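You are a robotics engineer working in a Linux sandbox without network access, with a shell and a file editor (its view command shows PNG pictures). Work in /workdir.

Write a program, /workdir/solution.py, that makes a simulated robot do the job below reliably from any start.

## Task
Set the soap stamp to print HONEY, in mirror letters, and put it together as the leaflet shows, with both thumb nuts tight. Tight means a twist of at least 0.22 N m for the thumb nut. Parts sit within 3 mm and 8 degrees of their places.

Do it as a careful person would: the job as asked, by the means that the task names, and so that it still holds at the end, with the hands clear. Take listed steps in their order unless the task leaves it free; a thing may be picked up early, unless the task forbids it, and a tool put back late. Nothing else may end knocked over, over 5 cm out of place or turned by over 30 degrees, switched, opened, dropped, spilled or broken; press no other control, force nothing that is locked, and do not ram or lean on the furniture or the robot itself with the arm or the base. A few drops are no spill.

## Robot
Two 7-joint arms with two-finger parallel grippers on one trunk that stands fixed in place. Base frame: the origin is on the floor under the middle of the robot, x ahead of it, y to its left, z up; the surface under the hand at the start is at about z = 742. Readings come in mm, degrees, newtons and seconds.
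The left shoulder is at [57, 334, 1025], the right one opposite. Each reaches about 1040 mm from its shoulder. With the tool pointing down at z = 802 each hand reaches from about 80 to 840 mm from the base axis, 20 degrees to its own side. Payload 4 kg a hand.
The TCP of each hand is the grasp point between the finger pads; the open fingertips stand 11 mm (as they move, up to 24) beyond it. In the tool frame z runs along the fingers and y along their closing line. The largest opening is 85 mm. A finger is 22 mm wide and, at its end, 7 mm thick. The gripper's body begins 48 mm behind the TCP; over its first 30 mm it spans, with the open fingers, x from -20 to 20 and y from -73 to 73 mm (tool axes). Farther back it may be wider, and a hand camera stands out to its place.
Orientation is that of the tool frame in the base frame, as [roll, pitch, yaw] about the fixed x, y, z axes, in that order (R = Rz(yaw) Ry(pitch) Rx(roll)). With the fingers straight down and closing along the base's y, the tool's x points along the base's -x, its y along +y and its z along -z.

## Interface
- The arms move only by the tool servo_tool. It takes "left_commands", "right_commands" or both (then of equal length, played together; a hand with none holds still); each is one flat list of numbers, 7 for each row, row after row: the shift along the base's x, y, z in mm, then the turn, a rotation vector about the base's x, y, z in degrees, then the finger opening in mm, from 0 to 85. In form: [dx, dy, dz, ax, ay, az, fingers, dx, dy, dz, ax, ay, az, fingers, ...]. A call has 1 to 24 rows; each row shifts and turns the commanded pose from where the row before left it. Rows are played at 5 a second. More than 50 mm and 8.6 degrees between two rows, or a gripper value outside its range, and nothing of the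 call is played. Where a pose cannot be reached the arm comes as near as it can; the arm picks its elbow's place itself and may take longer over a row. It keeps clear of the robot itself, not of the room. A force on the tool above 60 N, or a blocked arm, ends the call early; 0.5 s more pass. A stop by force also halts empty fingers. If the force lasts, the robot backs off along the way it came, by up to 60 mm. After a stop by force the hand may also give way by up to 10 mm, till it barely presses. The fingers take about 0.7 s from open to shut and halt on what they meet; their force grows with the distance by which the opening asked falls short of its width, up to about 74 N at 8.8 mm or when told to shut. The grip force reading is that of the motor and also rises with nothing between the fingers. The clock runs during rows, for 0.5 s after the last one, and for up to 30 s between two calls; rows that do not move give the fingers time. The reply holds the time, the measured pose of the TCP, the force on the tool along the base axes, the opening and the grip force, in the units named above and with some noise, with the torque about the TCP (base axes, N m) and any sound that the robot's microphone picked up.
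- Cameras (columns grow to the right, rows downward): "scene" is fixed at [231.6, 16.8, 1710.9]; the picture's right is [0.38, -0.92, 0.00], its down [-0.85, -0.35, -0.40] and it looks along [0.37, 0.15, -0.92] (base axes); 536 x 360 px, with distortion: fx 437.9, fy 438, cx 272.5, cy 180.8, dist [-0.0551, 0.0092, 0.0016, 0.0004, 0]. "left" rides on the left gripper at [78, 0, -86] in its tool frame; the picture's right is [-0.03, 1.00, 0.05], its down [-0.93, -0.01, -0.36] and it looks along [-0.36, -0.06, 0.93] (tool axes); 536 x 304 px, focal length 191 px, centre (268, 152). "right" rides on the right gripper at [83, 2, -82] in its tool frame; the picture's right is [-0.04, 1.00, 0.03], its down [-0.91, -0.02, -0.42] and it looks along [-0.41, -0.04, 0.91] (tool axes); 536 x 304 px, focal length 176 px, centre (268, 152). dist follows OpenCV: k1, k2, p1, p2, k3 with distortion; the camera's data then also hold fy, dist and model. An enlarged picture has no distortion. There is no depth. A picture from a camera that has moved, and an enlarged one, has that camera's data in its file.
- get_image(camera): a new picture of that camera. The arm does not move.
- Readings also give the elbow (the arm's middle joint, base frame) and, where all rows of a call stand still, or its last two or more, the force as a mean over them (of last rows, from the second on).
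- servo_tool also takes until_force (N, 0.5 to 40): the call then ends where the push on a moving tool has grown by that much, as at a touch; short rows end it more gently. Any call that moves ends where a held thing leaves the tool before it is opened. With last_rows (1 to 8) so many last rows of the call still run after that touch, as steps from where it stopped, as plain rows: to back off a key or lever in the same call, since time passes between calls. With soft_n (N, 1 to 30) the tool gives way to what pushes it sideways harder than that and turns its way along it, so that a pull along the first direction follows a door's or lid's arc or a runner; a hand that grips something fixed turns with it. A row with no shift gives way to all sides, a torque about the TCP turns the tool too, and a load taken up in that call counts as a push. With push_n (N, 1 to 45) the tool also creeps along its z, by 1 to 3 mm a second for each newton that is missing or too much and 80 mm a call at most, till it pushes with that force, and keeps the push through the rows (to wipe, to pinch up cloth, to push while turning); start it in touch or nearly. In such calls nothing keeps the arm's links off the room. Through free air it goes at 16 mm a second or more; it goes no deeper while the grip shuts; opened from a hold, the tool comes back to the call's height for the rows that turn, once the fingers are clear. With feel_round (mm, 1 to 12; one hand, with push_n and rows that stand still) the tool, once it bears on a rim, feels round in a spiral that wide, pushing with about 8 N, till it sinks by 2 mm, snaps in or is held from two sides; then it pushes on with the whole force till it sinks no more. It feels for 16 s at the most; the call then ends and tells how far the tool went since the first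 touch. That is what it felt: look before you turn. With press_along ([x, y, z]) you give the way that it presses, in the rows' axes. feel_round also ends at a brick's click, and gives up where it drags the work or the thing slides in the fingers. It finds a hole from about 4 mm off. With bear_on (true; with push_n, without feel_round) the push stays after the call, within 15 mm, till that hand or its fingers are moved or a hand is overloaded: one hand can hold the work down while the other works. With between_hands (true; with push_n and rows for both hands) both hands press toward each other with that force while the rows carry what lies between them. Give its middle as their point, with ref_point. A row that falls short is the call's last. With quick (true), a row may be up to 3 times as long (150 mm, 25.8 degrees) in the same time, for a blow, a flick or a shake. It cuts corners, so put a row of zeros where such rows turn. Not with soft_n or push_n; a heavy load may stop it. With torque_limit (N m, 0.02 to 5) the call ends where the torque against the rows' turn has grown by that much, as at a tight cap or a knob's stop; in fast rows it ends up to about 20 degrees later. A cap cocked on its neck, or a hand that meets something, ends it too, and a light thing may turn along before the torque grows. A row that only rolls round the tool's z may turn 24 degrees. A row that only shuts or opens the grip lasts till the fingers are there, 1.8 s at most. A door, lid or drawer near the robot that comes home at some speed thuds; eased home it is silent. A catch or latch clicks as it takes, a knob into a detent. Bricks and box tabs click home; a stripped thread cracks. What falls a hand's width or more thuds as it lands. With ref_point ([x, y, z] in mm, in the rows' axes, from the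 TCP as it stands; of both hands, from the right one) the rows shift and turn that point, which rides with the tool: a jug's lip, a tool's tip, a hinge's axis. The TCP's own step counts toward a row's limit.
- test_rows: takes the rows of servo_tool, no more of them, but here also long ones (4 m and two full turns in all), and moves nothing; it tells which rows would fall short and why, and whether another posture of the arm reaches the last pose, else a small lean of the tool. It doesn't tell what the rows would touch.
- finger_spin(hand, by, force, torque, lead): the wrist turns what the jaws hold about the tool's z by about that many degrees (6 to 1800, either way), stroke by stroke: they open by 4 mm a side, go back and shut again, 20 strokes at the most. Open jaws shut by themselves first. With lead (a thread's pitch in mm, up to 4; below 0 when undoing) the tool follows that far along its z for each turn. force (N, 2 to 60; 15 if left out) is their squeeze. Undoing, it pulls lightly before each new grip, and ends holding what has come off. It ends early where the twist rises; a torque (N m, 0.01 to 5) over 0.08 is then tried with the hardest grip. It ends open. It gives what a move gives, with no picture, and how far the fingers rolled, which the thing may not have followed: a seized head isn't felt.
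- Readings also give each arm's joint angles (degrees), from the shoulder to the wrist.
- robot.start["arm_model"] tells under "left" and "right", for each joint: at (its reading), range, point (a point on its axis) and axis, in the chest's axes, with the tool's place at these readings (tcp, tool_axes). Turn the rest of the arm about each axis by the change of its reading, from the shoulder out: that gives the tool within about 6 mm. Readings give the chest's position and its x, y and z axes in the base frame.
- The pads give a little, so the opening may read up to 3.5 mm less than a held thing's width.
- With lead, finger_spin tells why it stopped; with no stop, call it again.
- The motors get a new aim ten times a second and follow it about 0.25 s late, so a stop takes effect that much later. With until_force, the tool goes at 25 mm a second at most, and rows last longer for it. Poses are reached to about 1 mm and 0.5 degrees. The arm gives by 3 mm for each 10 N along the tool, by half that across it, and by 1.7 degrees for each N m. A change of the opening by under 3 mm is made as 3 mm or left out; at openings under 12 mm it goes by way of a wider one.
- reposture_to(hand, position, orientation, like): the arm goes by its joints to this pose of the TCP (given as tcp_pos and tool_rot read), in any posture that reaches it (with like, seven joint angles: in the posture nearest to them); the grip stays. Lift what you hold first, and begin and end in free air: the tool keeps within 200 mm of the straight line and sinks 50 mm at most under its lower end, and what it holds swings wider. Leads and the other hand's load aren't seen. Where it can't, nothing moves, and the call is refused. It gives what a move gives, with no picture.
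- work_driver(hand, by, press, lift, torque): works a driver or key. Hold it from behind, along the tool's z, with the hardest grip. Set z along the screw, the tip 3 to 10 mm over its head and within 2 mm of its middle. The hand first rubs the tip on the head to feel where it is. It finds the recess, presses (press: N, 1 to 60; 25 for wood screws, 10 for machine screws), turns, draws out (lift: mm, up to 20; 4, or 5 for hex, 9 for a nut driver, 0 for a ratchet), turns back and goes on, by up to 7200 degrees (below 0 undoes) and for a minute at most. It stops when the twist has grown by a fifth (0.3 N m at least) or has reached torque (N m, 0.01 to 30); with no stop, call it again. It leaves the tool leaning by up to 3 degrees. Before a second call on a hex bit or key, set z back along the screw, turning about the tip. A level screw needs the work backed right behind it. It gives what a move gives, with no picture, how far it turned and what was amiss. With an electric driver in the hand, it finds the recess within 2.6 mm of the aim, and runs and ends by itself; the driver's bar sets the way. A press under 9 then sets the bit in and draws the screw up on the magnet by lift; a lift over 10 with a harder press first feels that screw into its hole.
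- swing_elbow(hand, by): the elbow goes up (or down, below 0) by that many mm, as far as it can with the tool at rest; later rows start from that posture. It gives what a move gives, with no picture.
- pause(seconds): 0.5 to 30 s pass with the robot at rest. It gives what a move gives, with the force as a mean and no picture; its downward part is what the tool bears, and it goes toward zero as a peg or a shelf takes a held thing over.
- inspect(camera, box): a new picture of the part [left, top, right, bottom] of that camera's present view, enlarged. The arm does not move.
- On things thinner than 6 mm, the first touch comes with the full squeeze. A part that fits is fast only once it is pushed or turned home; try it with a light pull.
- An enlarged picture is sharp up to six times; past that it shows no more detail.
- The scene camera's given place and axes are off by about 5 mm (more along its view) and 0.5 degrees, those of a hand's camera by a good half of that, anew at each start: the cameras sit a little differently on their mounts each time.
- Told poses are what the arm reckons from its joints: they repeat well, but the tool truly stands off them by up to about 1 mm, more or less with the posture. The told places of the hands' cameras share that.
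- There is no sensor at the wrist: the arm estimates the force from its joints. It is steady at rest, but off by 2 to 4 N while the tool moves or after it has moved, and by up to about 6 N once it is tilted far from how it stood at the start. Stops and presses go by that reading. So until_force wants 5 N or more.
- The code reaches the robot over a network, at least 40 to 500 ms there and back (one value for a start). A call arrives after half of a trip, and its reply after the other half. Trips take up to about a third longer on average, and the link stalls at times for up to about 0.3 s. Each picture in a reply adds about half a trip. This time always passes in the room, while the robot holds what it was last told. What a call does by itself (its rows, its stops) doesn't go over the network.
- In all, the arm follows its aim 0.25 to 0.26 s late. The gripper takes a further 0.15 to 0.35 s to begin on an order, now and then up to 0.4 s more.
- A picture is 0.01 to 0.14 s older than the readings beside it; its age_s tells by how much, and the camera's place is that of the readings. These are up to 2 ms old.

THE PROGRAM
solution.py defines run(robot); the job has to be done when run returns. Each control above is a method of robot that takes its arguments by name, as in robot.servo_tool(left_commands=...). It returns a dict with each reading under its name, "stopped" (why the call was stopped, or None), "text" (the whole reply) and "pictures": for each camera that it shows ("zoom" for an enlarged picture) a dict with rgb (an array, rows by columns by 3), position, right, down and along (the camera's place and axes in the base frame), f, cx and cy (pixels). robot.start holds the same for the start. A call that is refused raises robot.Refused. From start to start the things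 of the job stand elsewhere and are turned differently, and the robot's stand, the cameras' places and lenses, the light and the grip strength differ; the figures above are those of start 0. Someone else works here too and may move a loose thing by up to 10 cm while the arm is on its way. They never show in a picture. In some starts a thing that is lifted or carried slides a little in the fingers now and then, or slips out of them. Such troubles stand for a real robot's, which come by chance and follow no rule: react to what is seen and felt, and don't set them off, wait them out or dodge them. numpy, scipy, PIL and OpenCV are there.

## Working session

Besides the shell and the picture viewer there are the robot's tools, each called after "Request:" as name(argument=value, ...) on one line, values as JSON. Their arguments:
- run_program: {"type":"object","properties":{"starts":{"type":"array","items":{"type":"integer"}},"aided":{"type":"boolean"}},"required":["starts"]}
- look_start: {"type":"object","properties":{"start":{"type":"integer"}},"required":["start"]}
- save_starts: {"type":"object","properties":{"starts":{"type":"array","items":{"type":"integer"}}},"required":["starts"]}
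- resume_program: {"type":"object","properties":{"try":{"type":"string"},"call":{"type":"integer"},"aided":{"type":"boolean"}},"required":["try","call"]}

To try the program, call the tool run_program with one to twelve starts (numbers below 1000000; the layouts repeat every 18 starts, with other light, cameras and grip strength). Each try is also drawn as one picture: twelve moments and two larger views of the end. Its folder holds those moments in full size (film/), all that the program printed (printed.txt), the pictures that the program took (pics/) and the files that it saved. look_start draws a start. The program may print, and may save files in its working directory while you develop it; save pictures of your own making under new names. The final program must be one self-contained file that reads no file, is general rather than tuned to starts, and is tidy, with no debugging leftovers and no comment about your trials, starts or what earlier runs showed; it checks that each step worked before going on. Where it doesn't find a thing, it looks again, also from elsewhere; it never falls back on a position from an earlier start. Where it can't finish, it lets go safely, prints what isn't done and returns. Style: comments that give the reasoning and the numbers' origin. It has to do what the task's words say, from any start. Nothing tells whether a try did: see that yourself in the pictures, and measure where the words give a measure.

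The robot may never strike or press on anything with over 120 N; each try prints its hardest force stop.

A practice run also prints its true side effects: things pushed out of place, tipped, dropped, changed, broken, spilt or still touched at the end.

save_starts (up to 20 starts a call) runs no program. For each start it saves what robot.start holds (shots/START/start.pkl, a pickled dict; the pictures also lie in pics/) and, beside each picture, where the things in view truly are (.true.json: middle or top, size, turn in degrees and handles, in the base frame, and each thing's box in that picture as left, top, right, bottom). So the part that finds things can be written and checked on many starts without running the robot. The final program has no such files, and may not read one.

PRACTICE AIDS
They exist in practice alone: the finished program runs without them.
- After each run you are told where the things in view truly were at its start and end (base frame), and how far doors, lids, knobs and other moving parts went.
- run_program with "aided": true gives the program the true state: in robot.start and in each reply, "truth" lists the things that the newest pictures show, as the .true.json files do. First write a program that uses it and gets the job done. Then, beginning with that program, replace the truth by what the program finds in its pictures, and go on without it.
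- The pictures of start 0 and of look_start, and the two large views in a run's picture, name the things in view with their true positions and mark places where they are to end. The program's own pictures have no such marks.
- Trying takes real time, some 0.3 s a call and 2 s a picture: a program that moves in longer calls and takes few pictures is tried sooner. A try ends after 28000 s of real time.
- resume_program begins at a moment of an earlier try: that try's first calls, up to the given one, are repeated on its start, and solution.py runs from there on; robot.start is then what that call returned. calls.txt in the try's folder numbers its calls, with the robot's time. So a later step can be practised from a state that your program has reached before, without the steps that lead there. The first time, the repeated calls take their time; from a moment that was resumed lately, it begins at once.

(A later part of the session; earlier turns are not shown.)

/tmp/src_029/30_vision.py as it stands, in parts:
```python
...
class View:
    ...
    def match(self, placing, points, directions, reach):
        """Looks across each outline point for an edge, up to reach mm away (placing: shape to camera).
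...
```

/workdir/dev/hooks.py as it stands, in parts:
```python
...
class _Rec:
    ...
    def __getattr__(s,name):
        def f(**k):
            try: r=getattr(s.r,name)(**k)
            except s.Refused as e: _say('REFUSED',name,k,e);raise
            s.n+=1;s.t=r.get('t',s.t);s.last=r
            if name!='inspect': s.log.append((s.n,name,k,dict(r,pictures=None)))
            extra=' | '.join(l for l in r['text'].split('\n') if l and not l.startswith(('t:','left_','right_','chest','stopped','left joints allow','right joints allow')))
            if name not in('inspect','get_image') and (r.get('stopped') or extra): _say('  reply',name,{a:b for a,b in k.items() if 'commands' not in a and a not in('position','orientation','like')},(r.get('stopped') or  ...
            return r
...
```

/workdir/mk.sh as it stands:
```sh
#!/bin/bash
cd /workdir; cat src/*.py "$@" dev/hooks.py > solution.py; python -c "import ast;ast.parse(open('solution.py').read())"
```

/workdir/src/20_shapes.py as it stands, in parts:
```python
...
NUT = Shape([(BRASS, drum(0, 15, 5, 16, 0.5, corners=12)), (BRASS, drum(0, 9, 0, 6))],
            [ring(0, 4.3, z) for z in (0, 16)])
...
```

```bash
cd /workdir && cat dev/spin.sh; bash dev/spin.sh $(cd runs; ls -d 034*) | cut -c1-170
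```

```text
for r in "$@"; do echo "== $r"; awk '/finger_spin/{f=1} f&&/reply|REFUSED|NIP|SEEK|NUT|PRINT|END|CLASP|WAY|LOWER 8|Error/' runs/$r/log.txt | grep -v ": 720.0\|until_force': 12" | sed "s/reply finger_spin {'hand': //; s/'by'.*'lead': 1}//; s/the twist at the wrist rose to the torque asked for/TORQ/; s/fingers rolled//; s/  */ /g" | cut -c1-${W:-170}; done
== 034_start54
[736 999 v99] reply servo_tool {} | head pan, tilt: [3.7, 53.6]
[738 1061 v99] reply servo_tool {} | head pan, tilt: [3.7, 53.6]
[739 1062 v99] reply servo_tool {} | head pan, tilt: [3.7, 53.6]
[740 1063 v99] reply servo_tool {} | head pan, tilt: [3.7, 53.6]
[742 1127 v99] reply servo_tool {} | head pan, tilt: [3.7, 53.6]
[743 1128 v99] reply servo_tool {} | head pan, tilt: [3.7, 53.6]
[744 1129 v99] reply servo_tool {} | head pan, tilt: [3.7, 53.6]
[745 1130 v99] reply servo_tool {} | head pan, tilt: [3.7, 53.6]
[746 1167 v99] 'left', TORQ | head pan, tilt: [3.7, 53.6] | : 201.0 | strokes: 4
[747 1170 v99] reply servo_tool {} | head pan, tilt: [3.7, 53.6]
[748 1172 v99] reply servo_tool {} | head pan, tilt: [3.7, 53.6]
[749 1175 v99] reply servo_tool {'push_n': 12.240000000000002} | head pan, tilt: [3.7, 53.6]
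[749 1175 v99] NIP [ 0. -0.2 -0.2 -0. 0. -25.9] w 29.6 29.1 F [-2.2, 1.8, 13.2] Tz 0.59 grip 61.4
[750 1179 v99] reply servo_tool {'push_n': 1} | head pan, tilt: [3.7, 53.6]
[750 1179 v99] NIP [ 0. 0.1 -0.1 0. -0. -0.8] w 29.1 29.1 F [2.0, 0.0, 0.7] Tz -0.46 grip 61.2
[751 1180 v99] reply servo_tool {} | head pan, tilt: [3.7, 53.6]
[752 1182 v99] reply servo_tool {} | head pan, tilt: [3.7, 53.6]
[753 1184 v99] reply pause {'seconds': 0.5} | head pan, tilt: [3.7, 53.6]
[759 1184 v100] SEEK d [-0.5 0.6 0.3] 4.17 max 1.4
[759 1184 v100] NUT 2361.0
[760 1194 v100] reply reposture_to {'hand': 'left'} | head pan, tilt: [3.7, 53.6]
[761 1196 v100] reply servo_tool {} | head pan, tilt: [3.7, 53.6]
[762 1197 v100] reply pause {'seconds': 0.5} | head pan, tilt: [3.7, 53.6]
[764 1199 v101] reply servo_tool {} | head pan, tilt: [3.7, 53.6]
[765 1201 v101] reply pause {'seconds': 0.5} | head pan, tilt: [3.7, 53.6]
[767 1203 v102] reply servo_tool {} | head pan, tilt: [3.7, 53.6]
[768 1206 v102] reply servo_tool {'until_force': 8} | head pan, tilt: [3.7, 53.6]
[769 1208 v102] reply servo_tool {'until_force': 8} | head pan, tilt: [3.7, 53.6]
[770 1210 v102] reply servo_tool {'until_force': 8} | head pan, tilt: [3.7, 53.6]
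[771 1212 v102] reply servo_tool {} | head pan, tilt: [3.7, 53.6]
[772 1213 v102] reply pause {'seconds': 0.5} | head pan, tilt: [3.7, 53.6]
[774 1215 v103] reply servo_tool {} | head pan, tilt: [3.7, 53.6]
[775 1218 v103] reply servo_tool {} | head pan, tilt: [3.7, 53.6]
[776 1223 v103] reply reposture_to {'hand': 'left'} | head pan, tilt: [3.7, 53.6]
[777 1224 v103] reply pause {'seconds': 0.5} | head pan, tilt: [3.7, 53.6]
[780 1228 v104] reply servo_tool {} | head pan, tilt: [3.7, 53.6]
[781 1229 v104] reply servo_tool {} | head pan, tilt: [3.7, 53.6]
[782 1230 v104] reply servo_tool {} | head pan, tilt: [3.7, 53.6]
[783 1231 v104] reply servo_tool {} | head pan, tilt: [3.7, 53.6]
[784 1232 v104] reply servo_tool {} | head pan, tilt: [3.7, 53.6]
[785 1235 v104] reply servo_tool {'until_force': 6} | head pan, tilt: [3.7, 53.6]
[786 1237 v104] reply servo_tool {'until_force': 6} | head pan, tilt: [3.7, 53.6]
[787 1239 v104] reply servo_tool {'until_force': 6} | head pan, tilt: [3.7, 53.6]
[788 1241 v104] reply servo_tool {} | head pan, tilt: [3.7, 53.6]
[789 1243 v104] reply servo_tool {} | head pan, tilt: [3.7, 53.6]
[790 1244 v104] reply servo_tool {} | head pan, tilt: [3.7, 53.6]
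[791 1246 v104] reply servo_tool {} | head pan, tilt: [3.7, 53.6]
[792 1247 v104] reply pause {'seconds': 0.5} | head pan, tilt: [3.7, 53.6]
[794 1249 v105] reply servo_tool {} | head pan, tilt: [3.7, 53.6]
[795 1251 v105] reply pause {'seconds': 0.5} | head pan, tilt: [3.7, 53.6]
[797 1254 v106] reply reposture_to {'hand': 'left'} | head pan, tilt: [3.7, 53.6]
[798 1256 v106] reply servo_tool {} | head pan, tilt: [3.7, 53.6]
[799 1257 v106] reply pause {'seconds': 0.5} | head pan, tilt: [3.7, 53.6]
[801 1259 v107] reply servo_tool {} | head pan, tilt: [3.7, 53.6]
[802 1261 v107] reply pause {'seconds': 0.5} | head pan, tilt: [3.7, 53.6]
[804 1263 v108] reply servo_tool {} | head pan, tilt: [3.7, 53.6]
[805 1266 v108] reply servo_tool {'until_force': 8} | head pan, tilt: [3.7, 53.6]
[806 1268 v108] reply servo_tool {'until_force': 8} | head pan, tilt: [3.7, 53.6]
[807 1269 v108] reply servo_tool {'until_force': 8} | head pan, tilt: [3.7, 53.6]
[808 1272 v108] reply servo_tool {} | head pan, tilt: [3.7, 53.6]
[809 1273 v108] reply pause {'seconds': 0.5} | head pan, tilt: [3.7, 53.6]
[811 1275 v109] reply servo_tool {} | head pan, tilt: [3.7, 53.6]
[812 1277 v109] reply servo_tool {} | head pan, tilt: [3.7, 53.6]
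[813 1279 v109] reply reposture_to {'hand': 'left'} | head pan, tilt: [3.7, 53.6]
[814 1280 v109] reply pause {'seconds': 0.5} | head pan, tilt: [3.7, 53.6]
[818 1280 v110] SEEK d [ 0.1 -0.6 0.1] 1.67 max 0.7
[819 1285 v110] reply servo_tool {} | head pan, tilt: [3.7, 53.6]
[820 1286 v110] reply pause {'seconds': 0.5} | head pan, tilt: [3.7, 53.6]
[825 1290 v111] reply servo_tool {} | head pan, tilt: [3.7, 53.6]
[826 1291 v111] reply servo_tool {} | head pan, tilt: [3.7, 53.6]
[827 1292 v111] reply servo_tool {} | head pan, tilt: [3.7, 53.6]
[828 1293 v111] reply servo_tool {} | head pan, tilt: [3.7, 53.6]
[829 1294 v111] reply servo_tool {} | head pan, tilt: [3.7, 53.6]
[832 1299 v111] reply servo_tool {} | head pan, tilt: [3.7, 53.6]
[833 1301 v111] reply servo_tool {} | head pan, tilt: [3.7, 53.6]
[834 1303 v111] reply servo_tool {} | head pan, tilt: [3.7, 53.6]
[835 1304 v111] reply servo_tool {} | head pan, tilt: [3.7, 53.6]
[836 1306 v111] reply pause {'seconds': 0.5} | head pan, tilt: [3.7, 53.6]
[838 1308 v112] reply servo_tool {} | head pan, tilt: [3.7, 53.6]
[839 1309 v112] reply pause {'seconds': 0.5} | head pan, tilt: [3.7, 53.6]
[841 1311 v113] reply reposture_to {'hand': 'left'} | head pan, tilt: [3.7, 53.6]
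[842 1313 v113] reply servo_tool {} | head pan, tilt: [3.7, 53.6]
[843 1316 v113] reply servo_tool {'until_force': 8} | head pan, tilt: [3.7, 53.6]
[844 1318 v113] reply servo_tool {'until_force': 8} | head pan, tilt: [3.7, 53.6]
[845 1320 v113] reply servo_tool {'until_force': 8} | head pan, tilt: [3.7, 53.6]
[847 1383 v113] reply servo_tool {} | head pan, tilt: [3.7, 53.6]
[849 1446 v113] reply servo_tool {} | head pan, tilt: [3.7, 53.6]
[850 1447 v113] reply servo_tool {} | head pan, tilt: [3.7, 53.6]
[852 1511 v113] reply servo_tool {} | head pan, tilt: [3.7, 53.6]
[853 1538 v113] 'left', TORQ | head pan, tilt: [3.7, 53.6] | : 183.0 | strokes: 4
[854 1540 v113] reply servo_tool {} | head pan, tilt: [3.7, 53.6]
[855 1542 v113] reply servo_tool {} | head pan, tilt: [3.7, 53.6]
[856 1546 v113] reply servo_tool {'push_n': 12.36} | head pan, tilt: [3.7, 53.6]
[856 1546 v113] NIP [ -0.1 -0.1 -0.4 -0.1 -0.2 -25.8] w 29.1 29.1 F [-2.2, 2.1, 12.7] Tz 0.37 grip 61.5
[857 1549 v113] reply servo_tool {'push_n': 1} | head pan, tilt: [3.7, 53.6]
[857 1549 v113] NIP [ 0. 0. -0.1 0.2 0.1 -0.8] w 29.1 29.1 F [-0.4, -1.1, 0.5] Tz -0.27 grip 62.3
[858 1551 v113] reply servo_tool {} | head pan, tilt: [3.7, 53.6]
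[859 1553 v113] reply servo_tool {} | head pan, tilt: [3.7, 53.6]
[860 1554 v113] reply pause {'seconds': 0.5} | head pan, tilt: [3.7, 53.6]
[866 1554 v114] SEEK d [0. 1. 0.] 2.69 max 1.0
[866 1554 v114] NUT 2343.0
[867 1565 v114] reply reposture_to {'hand': 'left'} | head pan, tilt: [3.7, 53.6]
[867 1565 v114] PRINT The stamp is set to HONEY and both nuts are tight.
[867 1565 v114] END real 1875 cpu 95 mem 515
== 034_start56
[749 900 v98] 'right', TORQ | : 646.0 | strokes: 6
[752 909 v98] NIP [ 2. 0.3 -0.3 0.5 -0.1 -26.2] w 27.4 27.7 F [-1.8, -1.8, 8.6] Tz 0.69 grip 37.8
[753 912 v98] NIP [-0.2 -0.4 0. 0. -0.1 -0.5] w 27.7 27.7 F [2.1, 1.1, 0.7] Tz 0.33 grip 37.2
[759 916 v99] SEEK d [ 0.2 3.7 -3.7] 2.63 max 10.3
[759 916 v99] NUT 2086.0
[782 956 v103] reply servo_tool {'until_force': 6} stopped in row 5 (right hand): force | 
[816 993 v109] SEEK d [ 0.2 0.2 -0.1] 3.79 max 0.4
[854 1202 v112] 'right', TORQ | : 637.0 | strokes: 6
[857 1210 v112] NIP [ 0.1 1.7 -0.2 0.2 -0.4 -26. ] w 27.4 27.4 F [-1.4, -2.2, 8.1] Tz 0.62 grip 38.2
[858 1212 v112] NIP [ 0. 0. 0. -0. 0.1 -0.6] w 27.4 27.7 F [0.4, 1.1, 2.6] Tz 0.16 grip 37.2
[867 1217 v113] SEEK d [0. 0. 0.] 2.95 max 0.0
[867 1217 v113] NUT 2077.0
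[868 1224 v113] PRINT The stamp is set to HONEY and both nuts are tight.
[868 1224 v113] END real 1692 cpu 128 mem 596
== 034_start57
[1181 1934 v145] 'right', TORQ | : 73.0 | strokes: 3
[1184 1946 v145] NIP [ 2.1 1.9 -0.5 0.3 -0.1 -26.5] w 26.7 27.1 F [-0.8, -0.6, 13.9] Tz 0.37 grip 79.0
[1185 1949 v145] NIP [-1.1 -1.4 0.1 0. 0.3 -0.3] w 27.1 27.1 F [1.6, 0.7, 2.4] Tz 0.24 grip 78.6
[1194 1955 v146] SEEK d [ 0. -5. -4.] 3.33 max 11.8
[1200 1976 v146] CLASP right 46.5/46.3 F 75.6 tilt 0 [624.6 -10.6 788.8]
[1208 1986 v147] SEEK d [-0.2 4.5 3.3] 3.38 max 10.1
[1213 2002 v147] LOWER 8 short 1.6 [ 0.2 -0.2] F [-1.2, -3.0, 2.3]
[1214 2005 v147] CLASP right 6.9/7.2 F 24.0 tilt 56 [696.7 -22.6 810. ]
[1221 2026 v147] NIP [ 0.4 -2.1 -1. -0.5 -0.6 79.8] w 27.1 26.7 F [-5.0, 2.1, 23.4] Tz 0.03 grip 78.5
[1222 2030 v147] NIP [-0.1 0.2 0. -0.1 0.1 -0. ] w 26.7 26.7 F [0.9, -2.6, 1.2] Tz 0.06 grip 78.4
[1225 2048 v147] 'left', TORQ | : 32.0 | strokes: 2
[1228 2059 v147] NIP [ 0.2 -0.3 -0.4 -0.3 -0.2 -26.2] w 26.7 27.1 F [-7.2, 2.6, 14.6] Tz 0.34 grip 78.6
[1229 2062 v147] NIP [ 0.1 0.3 0. -0. 0.1 -0.7] w 27.1 27.1 F [-2.7, -0.9, -0.5] Tz 0.17 grip 78.8
[1241 2078 v148] SEEK d [0.2 0.3 0.2] 3.52 max 0.7
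[1241 2078 v148] NUT 2265.0
[1264 2127 v152] SEEK d [-0.4 -1.8 1.1] 1.90 max 3.8
[1296 2376 v155] 'right', TORQ | : 70.0 | strokes: 3
[1299 2387 v155] NIP [ 2.2 0.9 -0.2 0.3 -0.3 -26.3] w 26.7 26.7 F [-1.4, -2.6, 14.0] Tz 0.32 grip 78.1
[1300 2391 v155] NIP [ 0.4 0.3 -0.2 0.1 -0.7 -4.8] w 26.7 26.7 F [-2.1, -2.2, 18.9] Tz 0.38 grip 78.7
[1301 2395 v155] NIP [-1.2 -1.3 0.1 -0.1 0.6 -0.8] w 26.7 26.7 F [2.9, 0.1, 0.1] Tz 0.0 grip 78.8
[1307 2400 v156] SEEK d [ 1.9 8. -8. ] 3.22 max 21.9
[1313 2421 v156] CLASP right 46.5/46.3 F 76.0 tilt 0 [627.1 1.9 788.6]
[1321 2430 v157] SEEK d [-2.9 -8. 8. ] 4.18 max 22.3
[1328 2457 v157] CLASP left 26.7/26.9 F 18.2 tilt 40 [550.6 1.2 816. ]
[1335 2478 v157] NIP [-0.7 0.8 -0.1 -0.3 -0.3 79.7] w 26.7 26.7 F [-8.6, -4.4, 23.5] Tz 0.02 grip 78.7
[1336 2482 v157] NIP [0.1 0. 0.1 0.1 0.1 0.1] w 26.7 26.7 F [-3.4, -0.3, 1.9] Tz 0.03 grip 78.4
[1339 2502 v157] 'right', TORQ | : 54.0 | strokes: 2
[1342 2513 v157] NIP [ 0.2 0.4 -0.2 -0. -0.2 -26.1] w 26.7 26.7 F [-6.6, -5.0, 16.4] Tz 0.41 grip 78.8
[1343 2517 v157] NIP [ 0. -0.4 0. -0.1 0.3 -0.6] w 26.7 26.7 F [-1.6, -3.1, 1.2] Tz 0.11 grip 78.4
[1352 2536 v158] SEEK d [0. 0. 0.] 3.38 max 0.0
[1352 2536 v158] NUT 2284.0
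[1353 2546 v158] PRINT The stamp is set to HONEY and both nuts are tight.
[1353 2546 v158] END real 3397 cpu 166 mem 495
== 034_start58
[738 1123 v99] 'right', TORQ | : 277.0 | strokes: 4
[741 1132 v99] NIP [ -0.2 0.2 -0.2 0.3 -0.5 -25.7] w 27.6 28.1 F [-2.7, -3.8, 14.3] Tz 0.43 grip 67.8
[742 1136 v99] NIP [ 0.1 0. 0. 0. 0.2 -0.6] w 28.1 28.1 F [1.9, 2.2, 0.2] Tz 0.08 grip 67.7
[751 1140 v100] SEEK d [ 0.3 0.7 -0. ] 3.99 max 0.8
[751 1140 v100] NUT 2437.0
[773 1179 v104] SEEK d [-0.5 -0.5 -0.6] 2.65 max 1.7
[808 1431 v107] 'left', TORQ | : 270.0 | strokes: 4
[811 1439 v107] NIP [ 0.2 -0.3 -0.4 0.4 -0. -25.9] w 27.6 28.1 F [-5.8, 2.6, 14.0] Tz 0.42 grip 67.8
[812 1442 v107] NIP [ 0. 0. 0. -0.1 0.1 -0.6] w 28.1 28.1 F [-1.0, 0.4, 0.9] Tz 0.23 grip 67.8
[818 1447 v108] SEEK d [-1. 0. 0.] 2.53 max 1.0
[818 1447 v108] NUT 2430.0
[819 1456 v108] PRINT The stamp is set to HONEY and both nuts are tight.
[819 1456 v108] END real 1805 cpu 103 mem 554
== 034_start59
[781 1068 v110] 'left', TORQ | : 286.0 | strokes: 4
[784 1077 v110] NIP [ 2. -1.3 -0.1 -0. -0.6 -25.5] w 27.6 27.6 F [-5.1, 0.5, 17.0] Tz 0.44 grip 90.9
[785 1080 v110] NIP [-0.6 0.1 -0.2 0. 0.1 -1. ] w 27.6 27.6 F [1.1, -2.1, 1.3] Tz 0.25 grip 91.0
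[792 1085 v111] SEEK d [ 0.4 1.1 -1.9] 3.54 max 4.5
[792 1085 v111] NUT 2446.0
[814 1118 v115] SEEK d [-0.2 -0.8 -0.2] 3.95 max 1.1
[851 1368 v118] 'right', TORQ | : 286.0 | strokes: 4
[854 1376 v118] NIP [ 1.2 1.4 -0.3 0.2 -0.2 -25.7] w 27.6 27.6 F [-6.3, -3.6, 17.2] Tz 0.23 grip 91.0
[855 1380 v118] NIP [ 0.1 0.3 -0.1 -0. -0.5 -4.9] w 27.6 27.6 F [-7.4, -6.5, 21.6] Tz 0.38 grip 90.9
[856 1383 v118] NIP [-0.3 -0.5 -0.1 0.2 0.4 -0.9] w 27.6 27.6 F [0.2, 0.4, 0.4] Tz 0.2 grip 91.4
[865 1387 v119] SEEK d [ 1. 0. -1.] 3.81 max 2.6
[865 1387 v119] NUT 2446.0
[866 1395 v119] PRINT The stamp is set to HONEY and both nuts are tight.
[866 1395 v119] END real 1612 cpu 98 mem 537
== 034_start60
[1196 1278 v149] 'left', TORQ | : 682.0 | strokes: 6
[1199 1287 v149] NIP [ 0.5 0. -0.1 -0.3 -0.5 -25.8] w 28.4 28.4 F [-5.6, 0.8, 13.6] Tz 0.39 grip 79.7
[1200 1290 v149] NIP [-0.1 0.1 0. -0. -0.1 -0.7] w 28.4 28.4 F [1.9, -1.5, 1.3] Tz -0.1 grip 79.8
[1209 1295 v150] SEEK d [ 0. 0. -1.] 3.81 max 1.8
[1209 1295 v150] NUT 2122.0
[1234 1331 v154] SEEK d [ 1. -0.5 0.2] 4.22 max 1.5
[1273 1556 v157] 'left', TORQ | : 669.0 | strokes: 6
[1276 1566 v157] NIP [ 0.6 -1.2 -0.2 -0.2 0.1 -25.9] w 28.1 28.4 F [-3.7, 3.2, 16.2] Tz 0.3 grip 79.8
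[1277 1569 v157] NIP [ 0.6 -0.9 -0.5 -0.3 -0.5 -4.8] w 28.4 28.4 F [-2.4, 2.3, 20.1] Tz 0.5 grip 80.0
[1278 1572 v157] NIP [-1.8 -0.7 -0.1 0.2 0.5 -1.1] w 28.4 28.4 F [1.5, -4.0, 1.1] Tz 0.06 grip 80.0
[1283 1576 v158] SEEK d [ 2. 0. -3.] 3.24 max 7.4
[1283 1576 v158] NUT 2109.0
[1284 1585 v158] PRINT The stamp is set to HONEY and both nuts are tight.
[1284 1585 v158] END real 2146 cpu 200 mem 539
```

View /workdir/runs/034_start57/film.png

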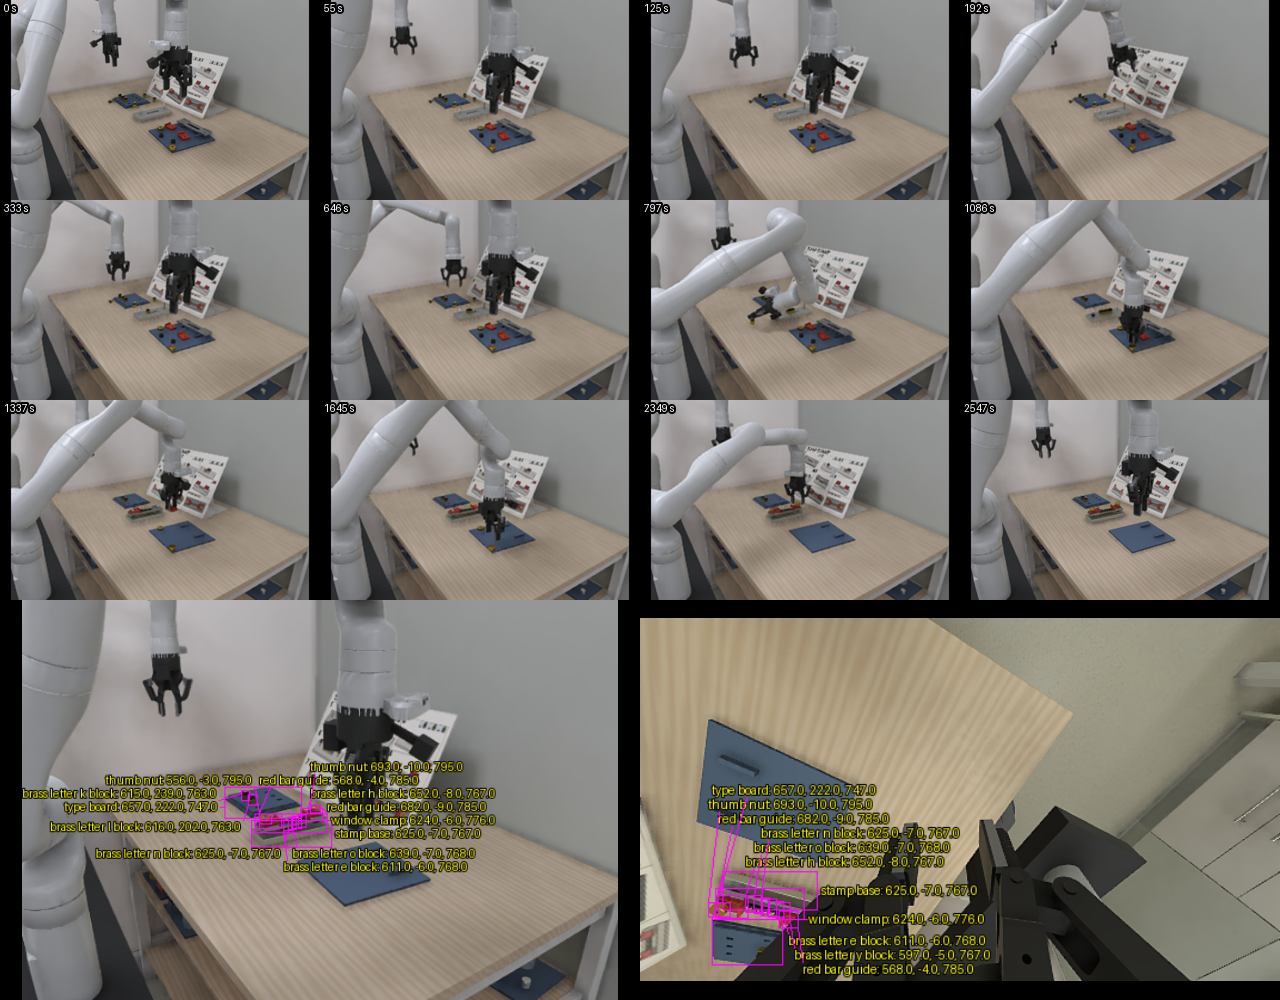

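```bash
cd /workdir && sed -i "s/'t:','left_'/'t:','head','left_'/" dev/hooks.py && ./mk.sh && cat src/*.py > keep/solution_034.py; cat > dev/dig.sh <<'EOF'
cd /workdir; rm -rf runs/*/pics
for d in runs/$1*; do echo "== $d"; grep -E "PRINT|END|REFUSED|Traceback|CLASP" $d/log.txt | grep -v "is set to HONEY" | cut -c1-130
grep -E "NIP|SEEK|NUT" $d/log.txt | awk '/NIP/{match($0,/NIP \[[^]]*\]/);s=substr($0,RSTART+5,RLENGTH-6);n=split(s,a," ");match($0,/Tz [^ ]*/);printf "%s/%s ",a[n],substr($0,RSTART+3,RLENGTH-3);g=$NF;p=1;next} /SEEK/&&p{match($0,/d \[[^]]*\]/);n=split(substr($0,RSTART+3,RLENGTH-4),a," ");printf "turn %s; ",a[n];p=0} /NUT/{print "wound",$NF,"grip",g}'; done; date
EOF
bash dev/dig.sh 034_start57
```

```text
== runs/034_start57
[262 357 v31] PRINT Looking again: the letter block E has slipped out of the fingers.
[652 964 v83]   CLASP left 7.3/7.8 F 79.0 tilt 0 [595.7  -7.9 795.4]
[929 1414 v122] PRINT Looking again: the thumb nut has slipped out of the fingers.
[1200 1976 v146]   CLASP right 46.5/46.3 F 75.6 tilt 0 [624.6 -10.6 788.8]
[1214 2005 v147]   CLASP right 6.9/7.2 F 24.0 tilt 56 [696.7 -22.6 810. ]
[1313 2421 v156]   CLASP right 46.5/46.3 F 76.0 tilt 0 [627.1   1.9 788.6]
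[1328 2457 v157]   CLASP left 26.7/26.9 F 18.2 tilt 40 [550.6   1.2 816. ]
[1353 2546 v158] END real 3397 cpu 166 mem 495
-26.5/0.37 -0.3/0.24 turn -4.; 79.8/0.03 -0./0.06 -26.2/0.34 -0.7/0.17 turn 0.2; wound 2265.0 grip 78.8
-26.3/0.32 -4.8/0.38 -0.8/0.0 turn -8.; 79.7/0.02 0.1/0.03 -26.1/0.41 -0.6/0.11 turn 0.; wound 2284.0 grip 78.4
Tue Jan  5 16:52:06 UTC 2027
```

Request:
run_program(starts=[61,63,64,65,66,67])

```text
start 61: the program ran to its end; ended at 1735 s after 1207 calls; force stops 0; side effects: none; picture: runs/035_start61/film.png
truly, at the start (base frame, mm): stamp base middle [584.0, 107.0, 775.0], turned 12.0 degrees; brass letter h block middle [638.0, 292.0, 770.0], turned 78.0 degrees; brass letter o block middle [697.0, 202.0, 751.0], turned 166.0 degrees; brass letter n block middle [565.0, 199.0, 762.0], turned -179.0 degrees; brass letter e block middle [737.0, 319.0, 751.0], turned 122.0 degrees; brass letter y block middle [646.0, 333.0, 770.0], turned -102.0 degrees; window clamp middle [693.0, -165.0, 768.0], turned 92.0 degrees; black spacer middle [541.0, -157.0, 758.0], turned 4.0 degrees; red bar guide middle [614.0, -128.0, 761.0], turned 32.0 degrees; black spacer middle [568.0, -204.0, 758.0], turned 51.0 degrees; red bar guide middle [621.0, -248.0, 761.0], turned -108.0 degrees; thumb nut middle [545.0, -98.0, 759.0], turned -18.0 degrees; thumb nut middle [456.0, -260.0, 752.0], turned -55.0 degrees; brass letter l block middle [547.0, 290.0, 770.0], turned 78.0 degrees; fittings board middle [633.0, -179.0, 753.0], turned -77.0 degrees; brass letter k block middle [556.0, 330.0, 770.0], turned -102.0 degrees
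truly, at the end (base frame, mm): stamp base middle [584.0, 108.0, 775.0], turned 12.0 degrees; brass letter h block middle [553.0, 101.0, 775.0], turned -168.0 degrees; brass letter o block middle [569.0, 104.0, 775.0], turned 12.0 degrees; brass letter n block middle [584.0, 107.0, 775.0], turned -168.0 degrees; brass letter e block middle [599.0, 111.0, 775.0], turned -168.0 degrees; brass letter y block middle [614.0, 114.0, 775.0], turned -168.0 degrees; window clamp middle [584.0, 108.0, 784.0], turned 12.0 degrees; black spacer middle [660.0, 123.0, 772.0], turned 18.0 degrees; red bar guide middle [647.0, 121.0, 795.0], turned 12.0 degrees; black spacer middle [509.0, 92.0, 772.0], turned 77.0 degrees; red bar guide middle [520.0, 94.0, 795.0], turned -168.0 degrees; thumb nut middle [508.0, 92.0, 806.0], turned -120.0 degrees; thumb nut middle [659.0, 124.0, 806.0], turned -95.0 degrees; brass letter k block middle [556.0, 330.0, 770.0], turned -102.0 degrees; brass letter l block middle [547.0, 290.0, 770.0], turned 78.0 degrees; type board middle [597.0, 300.0, 752.0], turned -102.0 degrees
Looking again: the bar guide is not where it should be.
The stamp is set to HONEY and both nuts are tight.

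start 63: the program ran to its end; ended at 2061 s after 1377 calls; force stops 0; side effects: none; picture: runs/035_start63/film.png
truly, at the start (base frame, mm): stamp base middle [579.0, 57.0, 774.0], turned -174.0 degrees; brass letter h block middle [484.0, 390.0, 750.0], turned -169.0 degrees; brass letter o block middle [610.0, 221.0, 761.0], turned 126.0 degrees; brass letter n block middle [527.0, 232.0, 761.0], turned 60.0 degrees; brass letter e block middle [726.0, 362.0, 750.0], turned 19.0 degrees; brass letter y block middle [525.0, 256.0, 755.0], turned 101.0 degrees; window clamp middle [675.0, -97.0, 767.0], turned 88.0 degrees; black spacer middle [500.0, -124.0, 757.0], turned -147.0 degrees; red bar guide middle [576.0, -88.0, 761.0], turned -169.0 degrees; black spacer middle [586.0, -44.0, 757.0], turned 57.0 degrees; red bar guide middle [581.0, -172.0, 761.0], turned -18.0 degrees; thumb nut middle [501.0, -73.0, 758.0], turned 123.0 degrees; thumb nut middle [522.0, -236.0, 758.0], turned -97.0 degrees; brass letter l block middle [571.0, 305.0, 769.0], turned 101.0 degrees; brass letter k block middle [563.0, 346.0, 769.0], turned -79.0 degrees; type board middle [614.0, 335.0, 751.0], turned -79.0 degrees
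truly, at the end (base frame, mm): stamp base middle [579.0, 57.0, 774.0], turned -174.0 degrees; brass letter h block middle [548.0, 54.0, 774.0], turned -174.0 degrees; brass letter o block middle [563.0, 56.0, 774.0], turned -174.0 degrees; brass letter n block middle [580.0, 57.0, 774.0], turned 5.0 degrees; brass letter e block middle [595.0, 59.0, 774.0], turned -174.0 degrees; brass letter y block middle [611.0, 60.0, 774.0], turned -175.0 degrees; window clamp middle [580.0, 57.0, 784.0], turned 6.0 degrees; black spacer middle [657.0, 65.0, 771.0], turned -124.0 degrees; red bar guide middle [644.0, 64.0, 795.0], turned 5.0 degrees; black spacer middle [503.0, 50.0, 771.0], turned 34.0 degrees; red bar guide middle [515.0, 51.0, 795.0], turned -175.0 degrees; thumb nut middle [502.0, 49.0, 805.0], turned 124.0 degrees; thumb nut middle [656.0, 65.0, 805.0], turned 33.0 degrees; brass letter k block middle [563.0, 346.0, 769.0], turned -79.0 degrees; brass letter l block middle [571.0, 305.0, 769.0], turned 101.0 degrees; type board middle [614.0, 335.0, 751.0], turned -79.0 degrees
Looking again: the letter block E has slipped out of the fingers.
Looking again: the thumb nut is not where it should be.
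The stamp is set to HONEY and both nuts are tight.

start 64: the program ran to its end; ended at 1776 s after 932 calls; force stops 0; side effects: none; picture: runs/035_start64/film.png
truly, at the start (base frame, mm): stamp base middle [670.0, 94.0, 772.0], turned 2.0 degrees; brass letter h block middle [752.0, 234.0, 760.0], turned -50.0 degrees; brass letter o block middle [758.0, 273.0, 760.0], turned -35.0 degrees; brass letter n block middle [766.0, 334.0, 749.0], turned -4.0 degrees; brass letter e block middle [766.0, 174.0, 760.0], turned 108.0 degrees; brass letter y block middle [528.0, 318.0, 753.0], turned 85.0 degrees; window clamp middle [684.0, -171.0, 767.0], turned 89.0 degrees; black spacer middle [525.0, -192.0, 756.0], turned -66.0 degrees; red bar guide middle [593.0, -190.0, 760.0], turned -179.0 degrees; black spacer middle [542.0, -259.0, 756.0], turned 178.0 degrees; red bar guide middle [621.0, -256.0, 760.0], turned -96.0 degrees; thumb nut middle [536.0, -129.0, 758.0], turned -4.0 degrees; thumb nut middle [568.0, -297.0, 758.0], turned -127.0 degrees; brass letter l block middle [606.0, 262.0, 768.0], turned 87.0 degrees; fittings board middle [614.0, -206.0, 752.0], turned -78.0 degrees; brass letter k block middle [608.0, 302.0, 768.0], turned -93.0 degrees
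truly, at the end (base frame, mm): stamp base middle [629.0, 94.0, 772.0], turned 3.0 degrees; brass letter h block middle [600.0, 93.0, 773.0], turned 3.0 degrees; brass letter o block middle [615.0, 94.0, 773.0], turned 3.0 degrees; brass letter n block middle [630.0, 94.0, 773.0], turned -177.0 degrees; brass letter e block middle [645.0, 95.0, 773.0], turned -177.0 degrees; brass letter y block middle [660.0, 96.0, 773.0], turned -177.0 degrees; window clamp middle [629.0, 94.0, 782.0], turned 2.0 degrees; black spacer middle [703.0, 97.0, 770.0], turned -35.0 degrees; red bar guide middle [567.0, 92.0, 792.0], turned -177.0 degrees; black spacer middle [555.0, 91.0, 770.0], turned -139.0 degrees; red bar guide middle [692.0, 96.0, 792.0], turned 2.0 degrees; thumb nut middle [703.0, 97.0, 802.0], turned -74.0 degrees; thumb nut middle [555.0, 91.0, 802.0], turned 166.0 degrees; brass letter k block middle [608.0, 302.0, 768.0], turned -93.0 degrees; brass letter l block middle [606.0, 262.0, 768.0], turned 87.0 degrees; type board middle [652.0, 279.0, 750.0], turned -93.0 degrees
The stamp is set to HONEY and both nuts are tight.

start 65: the program ran to its end; ended at 1529 s after 897 calls; force stops 0; side effects: none; picture: runs/035_start65/film.png
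truly, at the start (base frame, mm): stamp base middle [590.0, 105.0, 772.0], turned 49.0 degrees; brass letter h block middle [676.0, 219.0, 761.0], turned -145.0 degrees; brass letter o block middle [717.0, 233.0, 761.0], turned 95.0 degrees; brass letter n block middle [559.0, 383.0, 768.0], turned 82.0 degrees; brass letter e block middle [542.0, 272.0, 768.0], turned 82.0 degrees; brass letter y block middle [544.0, 220.0, 761.0], turned 108.0 degrees; window clamp middle [644.0, -158.0, 770.0], turned 86.0 degrees; black spacer middle [522.0, -207.0, 758.0], turned -141.0 degrees; red bar guide middle [524.0, -115.0, 762.0], turned -156.0 degrees; black spacer middle [588.0, -45.0, 758.0], turned 82.0 degrees; red bar guide middle [571.0, -199.0, 762.0], turned 159.0 degrees; thumb nut middle [520.0, -67.0, 760.0], turned 57.0 degrees; thumb nut middle [528.0, -255.0, 753.0], turned 133.0 degrees; fittings board middle [586.0, -142.0, 754.0], turned -86.0 degrees; brass letter l block middle [548.0, 309.0, 768.0], turned 82.0 degrees; brass letter k block middle [553.0, 346.0, 768.0], turned -98.0 degrees
truly, at the end (base frame, mm): stamp base middle [589.0, 106.0, 772.0], turned 49.0 degrees; brass letter h block middle [571.0, 85.0, 773.0], turned -130.0 degrees; brass letter o block middle [580.0, 95.0, 773.0], turned -131.0 degrees; brass letter n block middle [589.0, 106.0, 773.0], turned 49.0 degrees; brass letter e block middle [598.0, 116.0, 773.0], turned -131.0 degrees; brass letter y block middle [607.0, 127.0, 773.0], turned -131.0 degrees; window clamp middle [589.0, 106.0, 781.0], turned 49.0 degrees; black spacer middle [544.0, 53.0, 770.0], turned -122.0 degrees; red bar guide middle [551.0, 62.0, 791.0], turned -131.0 degrees; black spacer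 middle [634.0, 158.0, 770.0], turned 88.0 degrees; red bar guide middle [627.0, 149.0, 791.0], turned 50.0 degrees; thumb nut middle [544.0, 53.0, 800.0], turned 77.0 degrees; thumb nut middle [634.0, 158.0, 800.0], turned -67.0 degrees; brass letter k block middle [553.0, 346.0, 768.0], turned -98.0 degrees; brass letter l block middle [548.0, 309.0, 768.0], turned 82.0 degrees; type board middle [592.0, 321.0, 752.0], turned -98.0 degrees
The stamp is set to HONEY and both nuts are tight.

start 66: the program ran to its end; ended at 1933 s after 2145 calls; force stops 0; side effects: none; picture: runs/035_start66/film.png
truly, at the start (base frame, mm): stamp base middle [669.0, 132.0, 771.0], turned -97.0 degrees; brass letter h block middle [760.0, 385.0, 747.0], turned -2.0 degrees; brass letter o block middle [740.0, 272.0, 758.0], turned 121.0 degrees; brass letter n block middle [515.0, 383.0, 750.0], turned 21.0 degrees; brass letter e block middle [684.0, 265.0, 758.0], turned -98.0 degrees; brass letter y block middle [587.0, 217.0, 751.0], turned 3.0 degrees; window clamp middle [753.0, -123.0, 764.0], turned 100.0 degrees; black spacer middle [599.0, -73.0, 754.0], turned 87.0 degrees; red bar guide middle [674.0, -72.0, 758.0], turned 178.0 degrees; black spacer middle [780.0, 23.0, 747.0], turned 112.0 degrees; red bar guide middle [610.0, -146.0, 758.0], turned -169.0 degrees; thumb nut middle [621.0, 2.0, 748.0], turned 81.0 degrees; thumb nut middle [621.0, -218.0, 756.0], turned -8.0 degrees; brass letter l block middle [590.0, 331.0, 767.0], turned 108.0 degrees; brass letter k block middle [577.0, 371.0, 767.0], turned -72.0 degrees; type board middle [628.0, 365.0, 748.0], turned -72.0 degrees
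truly, at the end (base frame, mm): stamp base middle [668.0, 132.0, 771.0], turned -96.0 degrees; brass letter h block middle [665.0, 101.0, 772.0], turned -96.0 degrees; brass letter o block middle [666.0, 116.0, 772.0], turned 84.0 degrees; brass letter n block middle [668.0, 132.0, 772.0], turned 84.0 degrees; brass letter e block middle [669.0, 148.0, 772.0], turned -96.0 degrees; brass letter y block middle [671.0, 164.0, 772.0], turned -96.0 degrees; window clamp middle [668.0, 132.0, 781.0], turned 84.0 degrees; black spacer middle [660.0, 55.0, 769.0], turned 97.0 degrees; red bar guide middle [674.0, 196.0, 792.0], turned 83.0 degrees; black spacer middle [675.0, 209.0, 769.0], turned 124.0 degrees; red bar guide middle [662.0, 67.0, 792.0], turned -96.0 degrees; thumb nut middle [680.0, 209.0, 806.0], turned 135.0 degrees; thumb nut middle [466.0, 69.0, 748.0], turned 90.0 degrees; brass letter k block middle [577.0, 371.0, 767.0], turned -72.0 degrees; brass letter l block middle [590.0, 331.0, 767.0], turned 108.0 degrees; type board middle [628.0, 365.0, 748.0], turned -72.0 degrees
Looking again: the thumb nut is not where it should be.
Looking again: the fingers did not close squarely on the thumb nut.
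Looking again: no hand can take the thumb nut to its place.
Looking again: no hand can take the thumb nut to its place.
Looking again: no hand can take the thumb nut to its place.
Looking again: no hand can take the thumb nut to its place.
Looking again: no hand can take the thumb nut to its place.
Looking again: no hand can take the thumb nut to its place.
Not done: thumb nut, thumb nut.

start 67: the program ran to its end; ended at 1469 s after 1031 calls; force stops 0; side effects: none; picture: runs/035_start67/film.png
truly, at the start (base frame, mm): stamp base middle [633.0, -138.0, 771.0], turned -177.0 degrees; brass letter h block middle [809.0, 41.0, 758.0], turned 100.0 degrees; brass letter o block middle [808.0, 89.0, 758.0], turned -6.0 degrees; brass letter n block middle [631.0, 98.0, 766.0], turned -106.0 degrees; brass letter e block middle [652.0, 5.0, 751.0], turned -4.0 degrees; brass letter y block middle [823.0, 151.0, 758.0], turned 149.0 degrees; window clamp middle [719.0, -331.0, 765.0], turned 103.0 degrees; black spacer middle [553.0, -283.0, 755.0], turned -134.0 degrees; red bar guide middle [647.0, -283.0, 758.0], turned -74.0 degrees; black spacer middle [584.0, -349.0, 755.0], turned -38.0 degrees; red bar guide middle [631.0, -396.0, 758.0], turned -67.0 degrees; thumb nut middle [574.0, -230.0, 756.0], turned 109.0 degrees; thumb nut middle [582.0, -420.0, 756.0], turned -94.0 degrees; fittings board middle [650.0, -326.0, 750.0], turned -89.0 degrees
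truly, at the end (base frame, mm): stamp base middle [633.0, -138.0, 771.0], turned -177.0 degrees; brass letter h block middle [603.0, -140.0, 771.0], turned -176.0 degrees; brass letter o block middle [618.0, -139.0, 771.0], turned 3.0 degrees; brass letter n block middle [633.0, -138.0, 771.0], turned 3.0 degrees; brass letter e block middle [649.0, -137.0, 771.0], turned -177.0 degrees; brass letter y block middle [664.0, -136.0, 771.0], turned -177.0 degrees; window clamp middle [634.0, -138.0, 780.0], turned -177.0 degrees; black spacer middle [709.0, -133.0, 768.0], turned -129.0 degrees; red bar guide middle [570.0, -142.0, 791.0], turned -176.0 degrees; red bar guide middle [697.0, -134.0, 791.0], turned 3.0 degrees; thumb nut middle [558.0, -143.0, 801.0], turned 62.0 degrees; thumb nut middle [709.0, -134.0, 801.0], turned -152.0 degrees; brass letter k block middle [660.0, 174.0, 766.0], turned -111.0 degrees; brass letter l block middle [646.0, 136.0, 766.0], turned 69.0 degrees; fittings board middle [650.0, -326.0, 750.0], turned -89.0 degrees; type board middle [696.0, 139.0, 748.0], turned -111.0 degrees
Looking again: the bar guide is not where it should be.
The stamp is set to HONEY and both nuts are tight.
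```

```bash
bash /workdir/dev/dig.sh 035
```

```text
== runs/035_start61
[782 908 v112] PRINT Looking again: the bar guide is not where it should be.
[1207 1735 v157] END real 2186 cpu 150 mem 519
-25.6/0.66 -0.8/0.03 turn 0.2; wound 2257.0 grip 69.4
-25.7/0.48 -0.7/-0.17 turn 0.; wound 2260.0 grip 69.8
== runs/035_start63
[391 526 v55] PRINT Looking again: the letter block E has slipped out of the fingers.
[1054 1387 v148] PRINT Looking again: the thumb nut is not where it should be.
[1377 2061 v180] END real 2662 cpu 193 mem 489
-25.8/0.6 -0.6/0.26 turn -0.1; wound 1742.0 grip 62.2
-25.9/0.34 -0.7/0.02 turn 1.; wound 1756.0 grip 62.1
== runs/035_start64
[540 804 v78]   CLASP left 7.6/7.8 F 36.6 tilt 0 [595.2  91.3 802.9]
[932 1776 v130] END real 2107 cpu 96 mem 463
-25.9/0.53 -0.7/0.04 turn 0.2; wound 2221.0 grip 36.6
-26./0.52 -0.6/0.3 turn 0.; wound 2231.0 grip 36.9
== runs/035_start65
[897 1529 v125] END real 2026 cpu 93 mem 452
-25.9/0.38 -0.8/0.0 turn 0.3; wound 2455.0 grip 42.6
-25.9/0.44 -0.8/-0.09 turn 0.; wound 2453.0 grip 43.2
== runs/035_start66
[431 489 v62] REFUSED reposture_to {'hand': 'left', 'position': [666.0270342844977, 115.64110490484309, 879.9141935676282], 'orien
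[832 1008 v121] PRINT Looking again: the thumb nut is not where it should be.
[1062 1212 v145] PRINT Looking again: the fingers did not close squarely on the thumb nut.
[1244 1314 v161] PRINT Looking again: no hand can take the thumb nut to its place.
[1424 1438 v177] PRINT Looking again: no hand can take the thumb nut to its place.
[1604 1562 v193] PRINT Looking again: no hand can take the thumb nut to its place.
[1784 1685 v209] PRINT Looking again: no hand can take the thumb nut to its place.
[1964 1809 v225] PRINT Looking again: no hand can take the thumb nut to its place.
[2144 1933 v241] PRINT Looking again: no hand can take the thumb nut to its place.
[2144 1933 v241] PRINT Not done: thumb nut, thumb nut.
[2144 1933 v241] END real 2034 cpu 376 mem 534
== runs/035_start67
[423 479 v58] REFUSED reposture_to {'hand': 'left', 'position': [588.0595247083756, -140.7312101779604, 867.8269181394419], 'orien
[665 763 v92] PRINT Looking again: the bar guide is not where it should be.
[1030 1469 v131] END real 1791 cpu 129 mem 640
-25.8/0.79 -0.9/0.38 turn 0.; wound 1829.0 grip 66.0
-26.2/0.61 -0.6/0.35 turn 0.; wound 1833.0 grip 65.6
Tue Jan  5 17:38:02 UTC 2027
```

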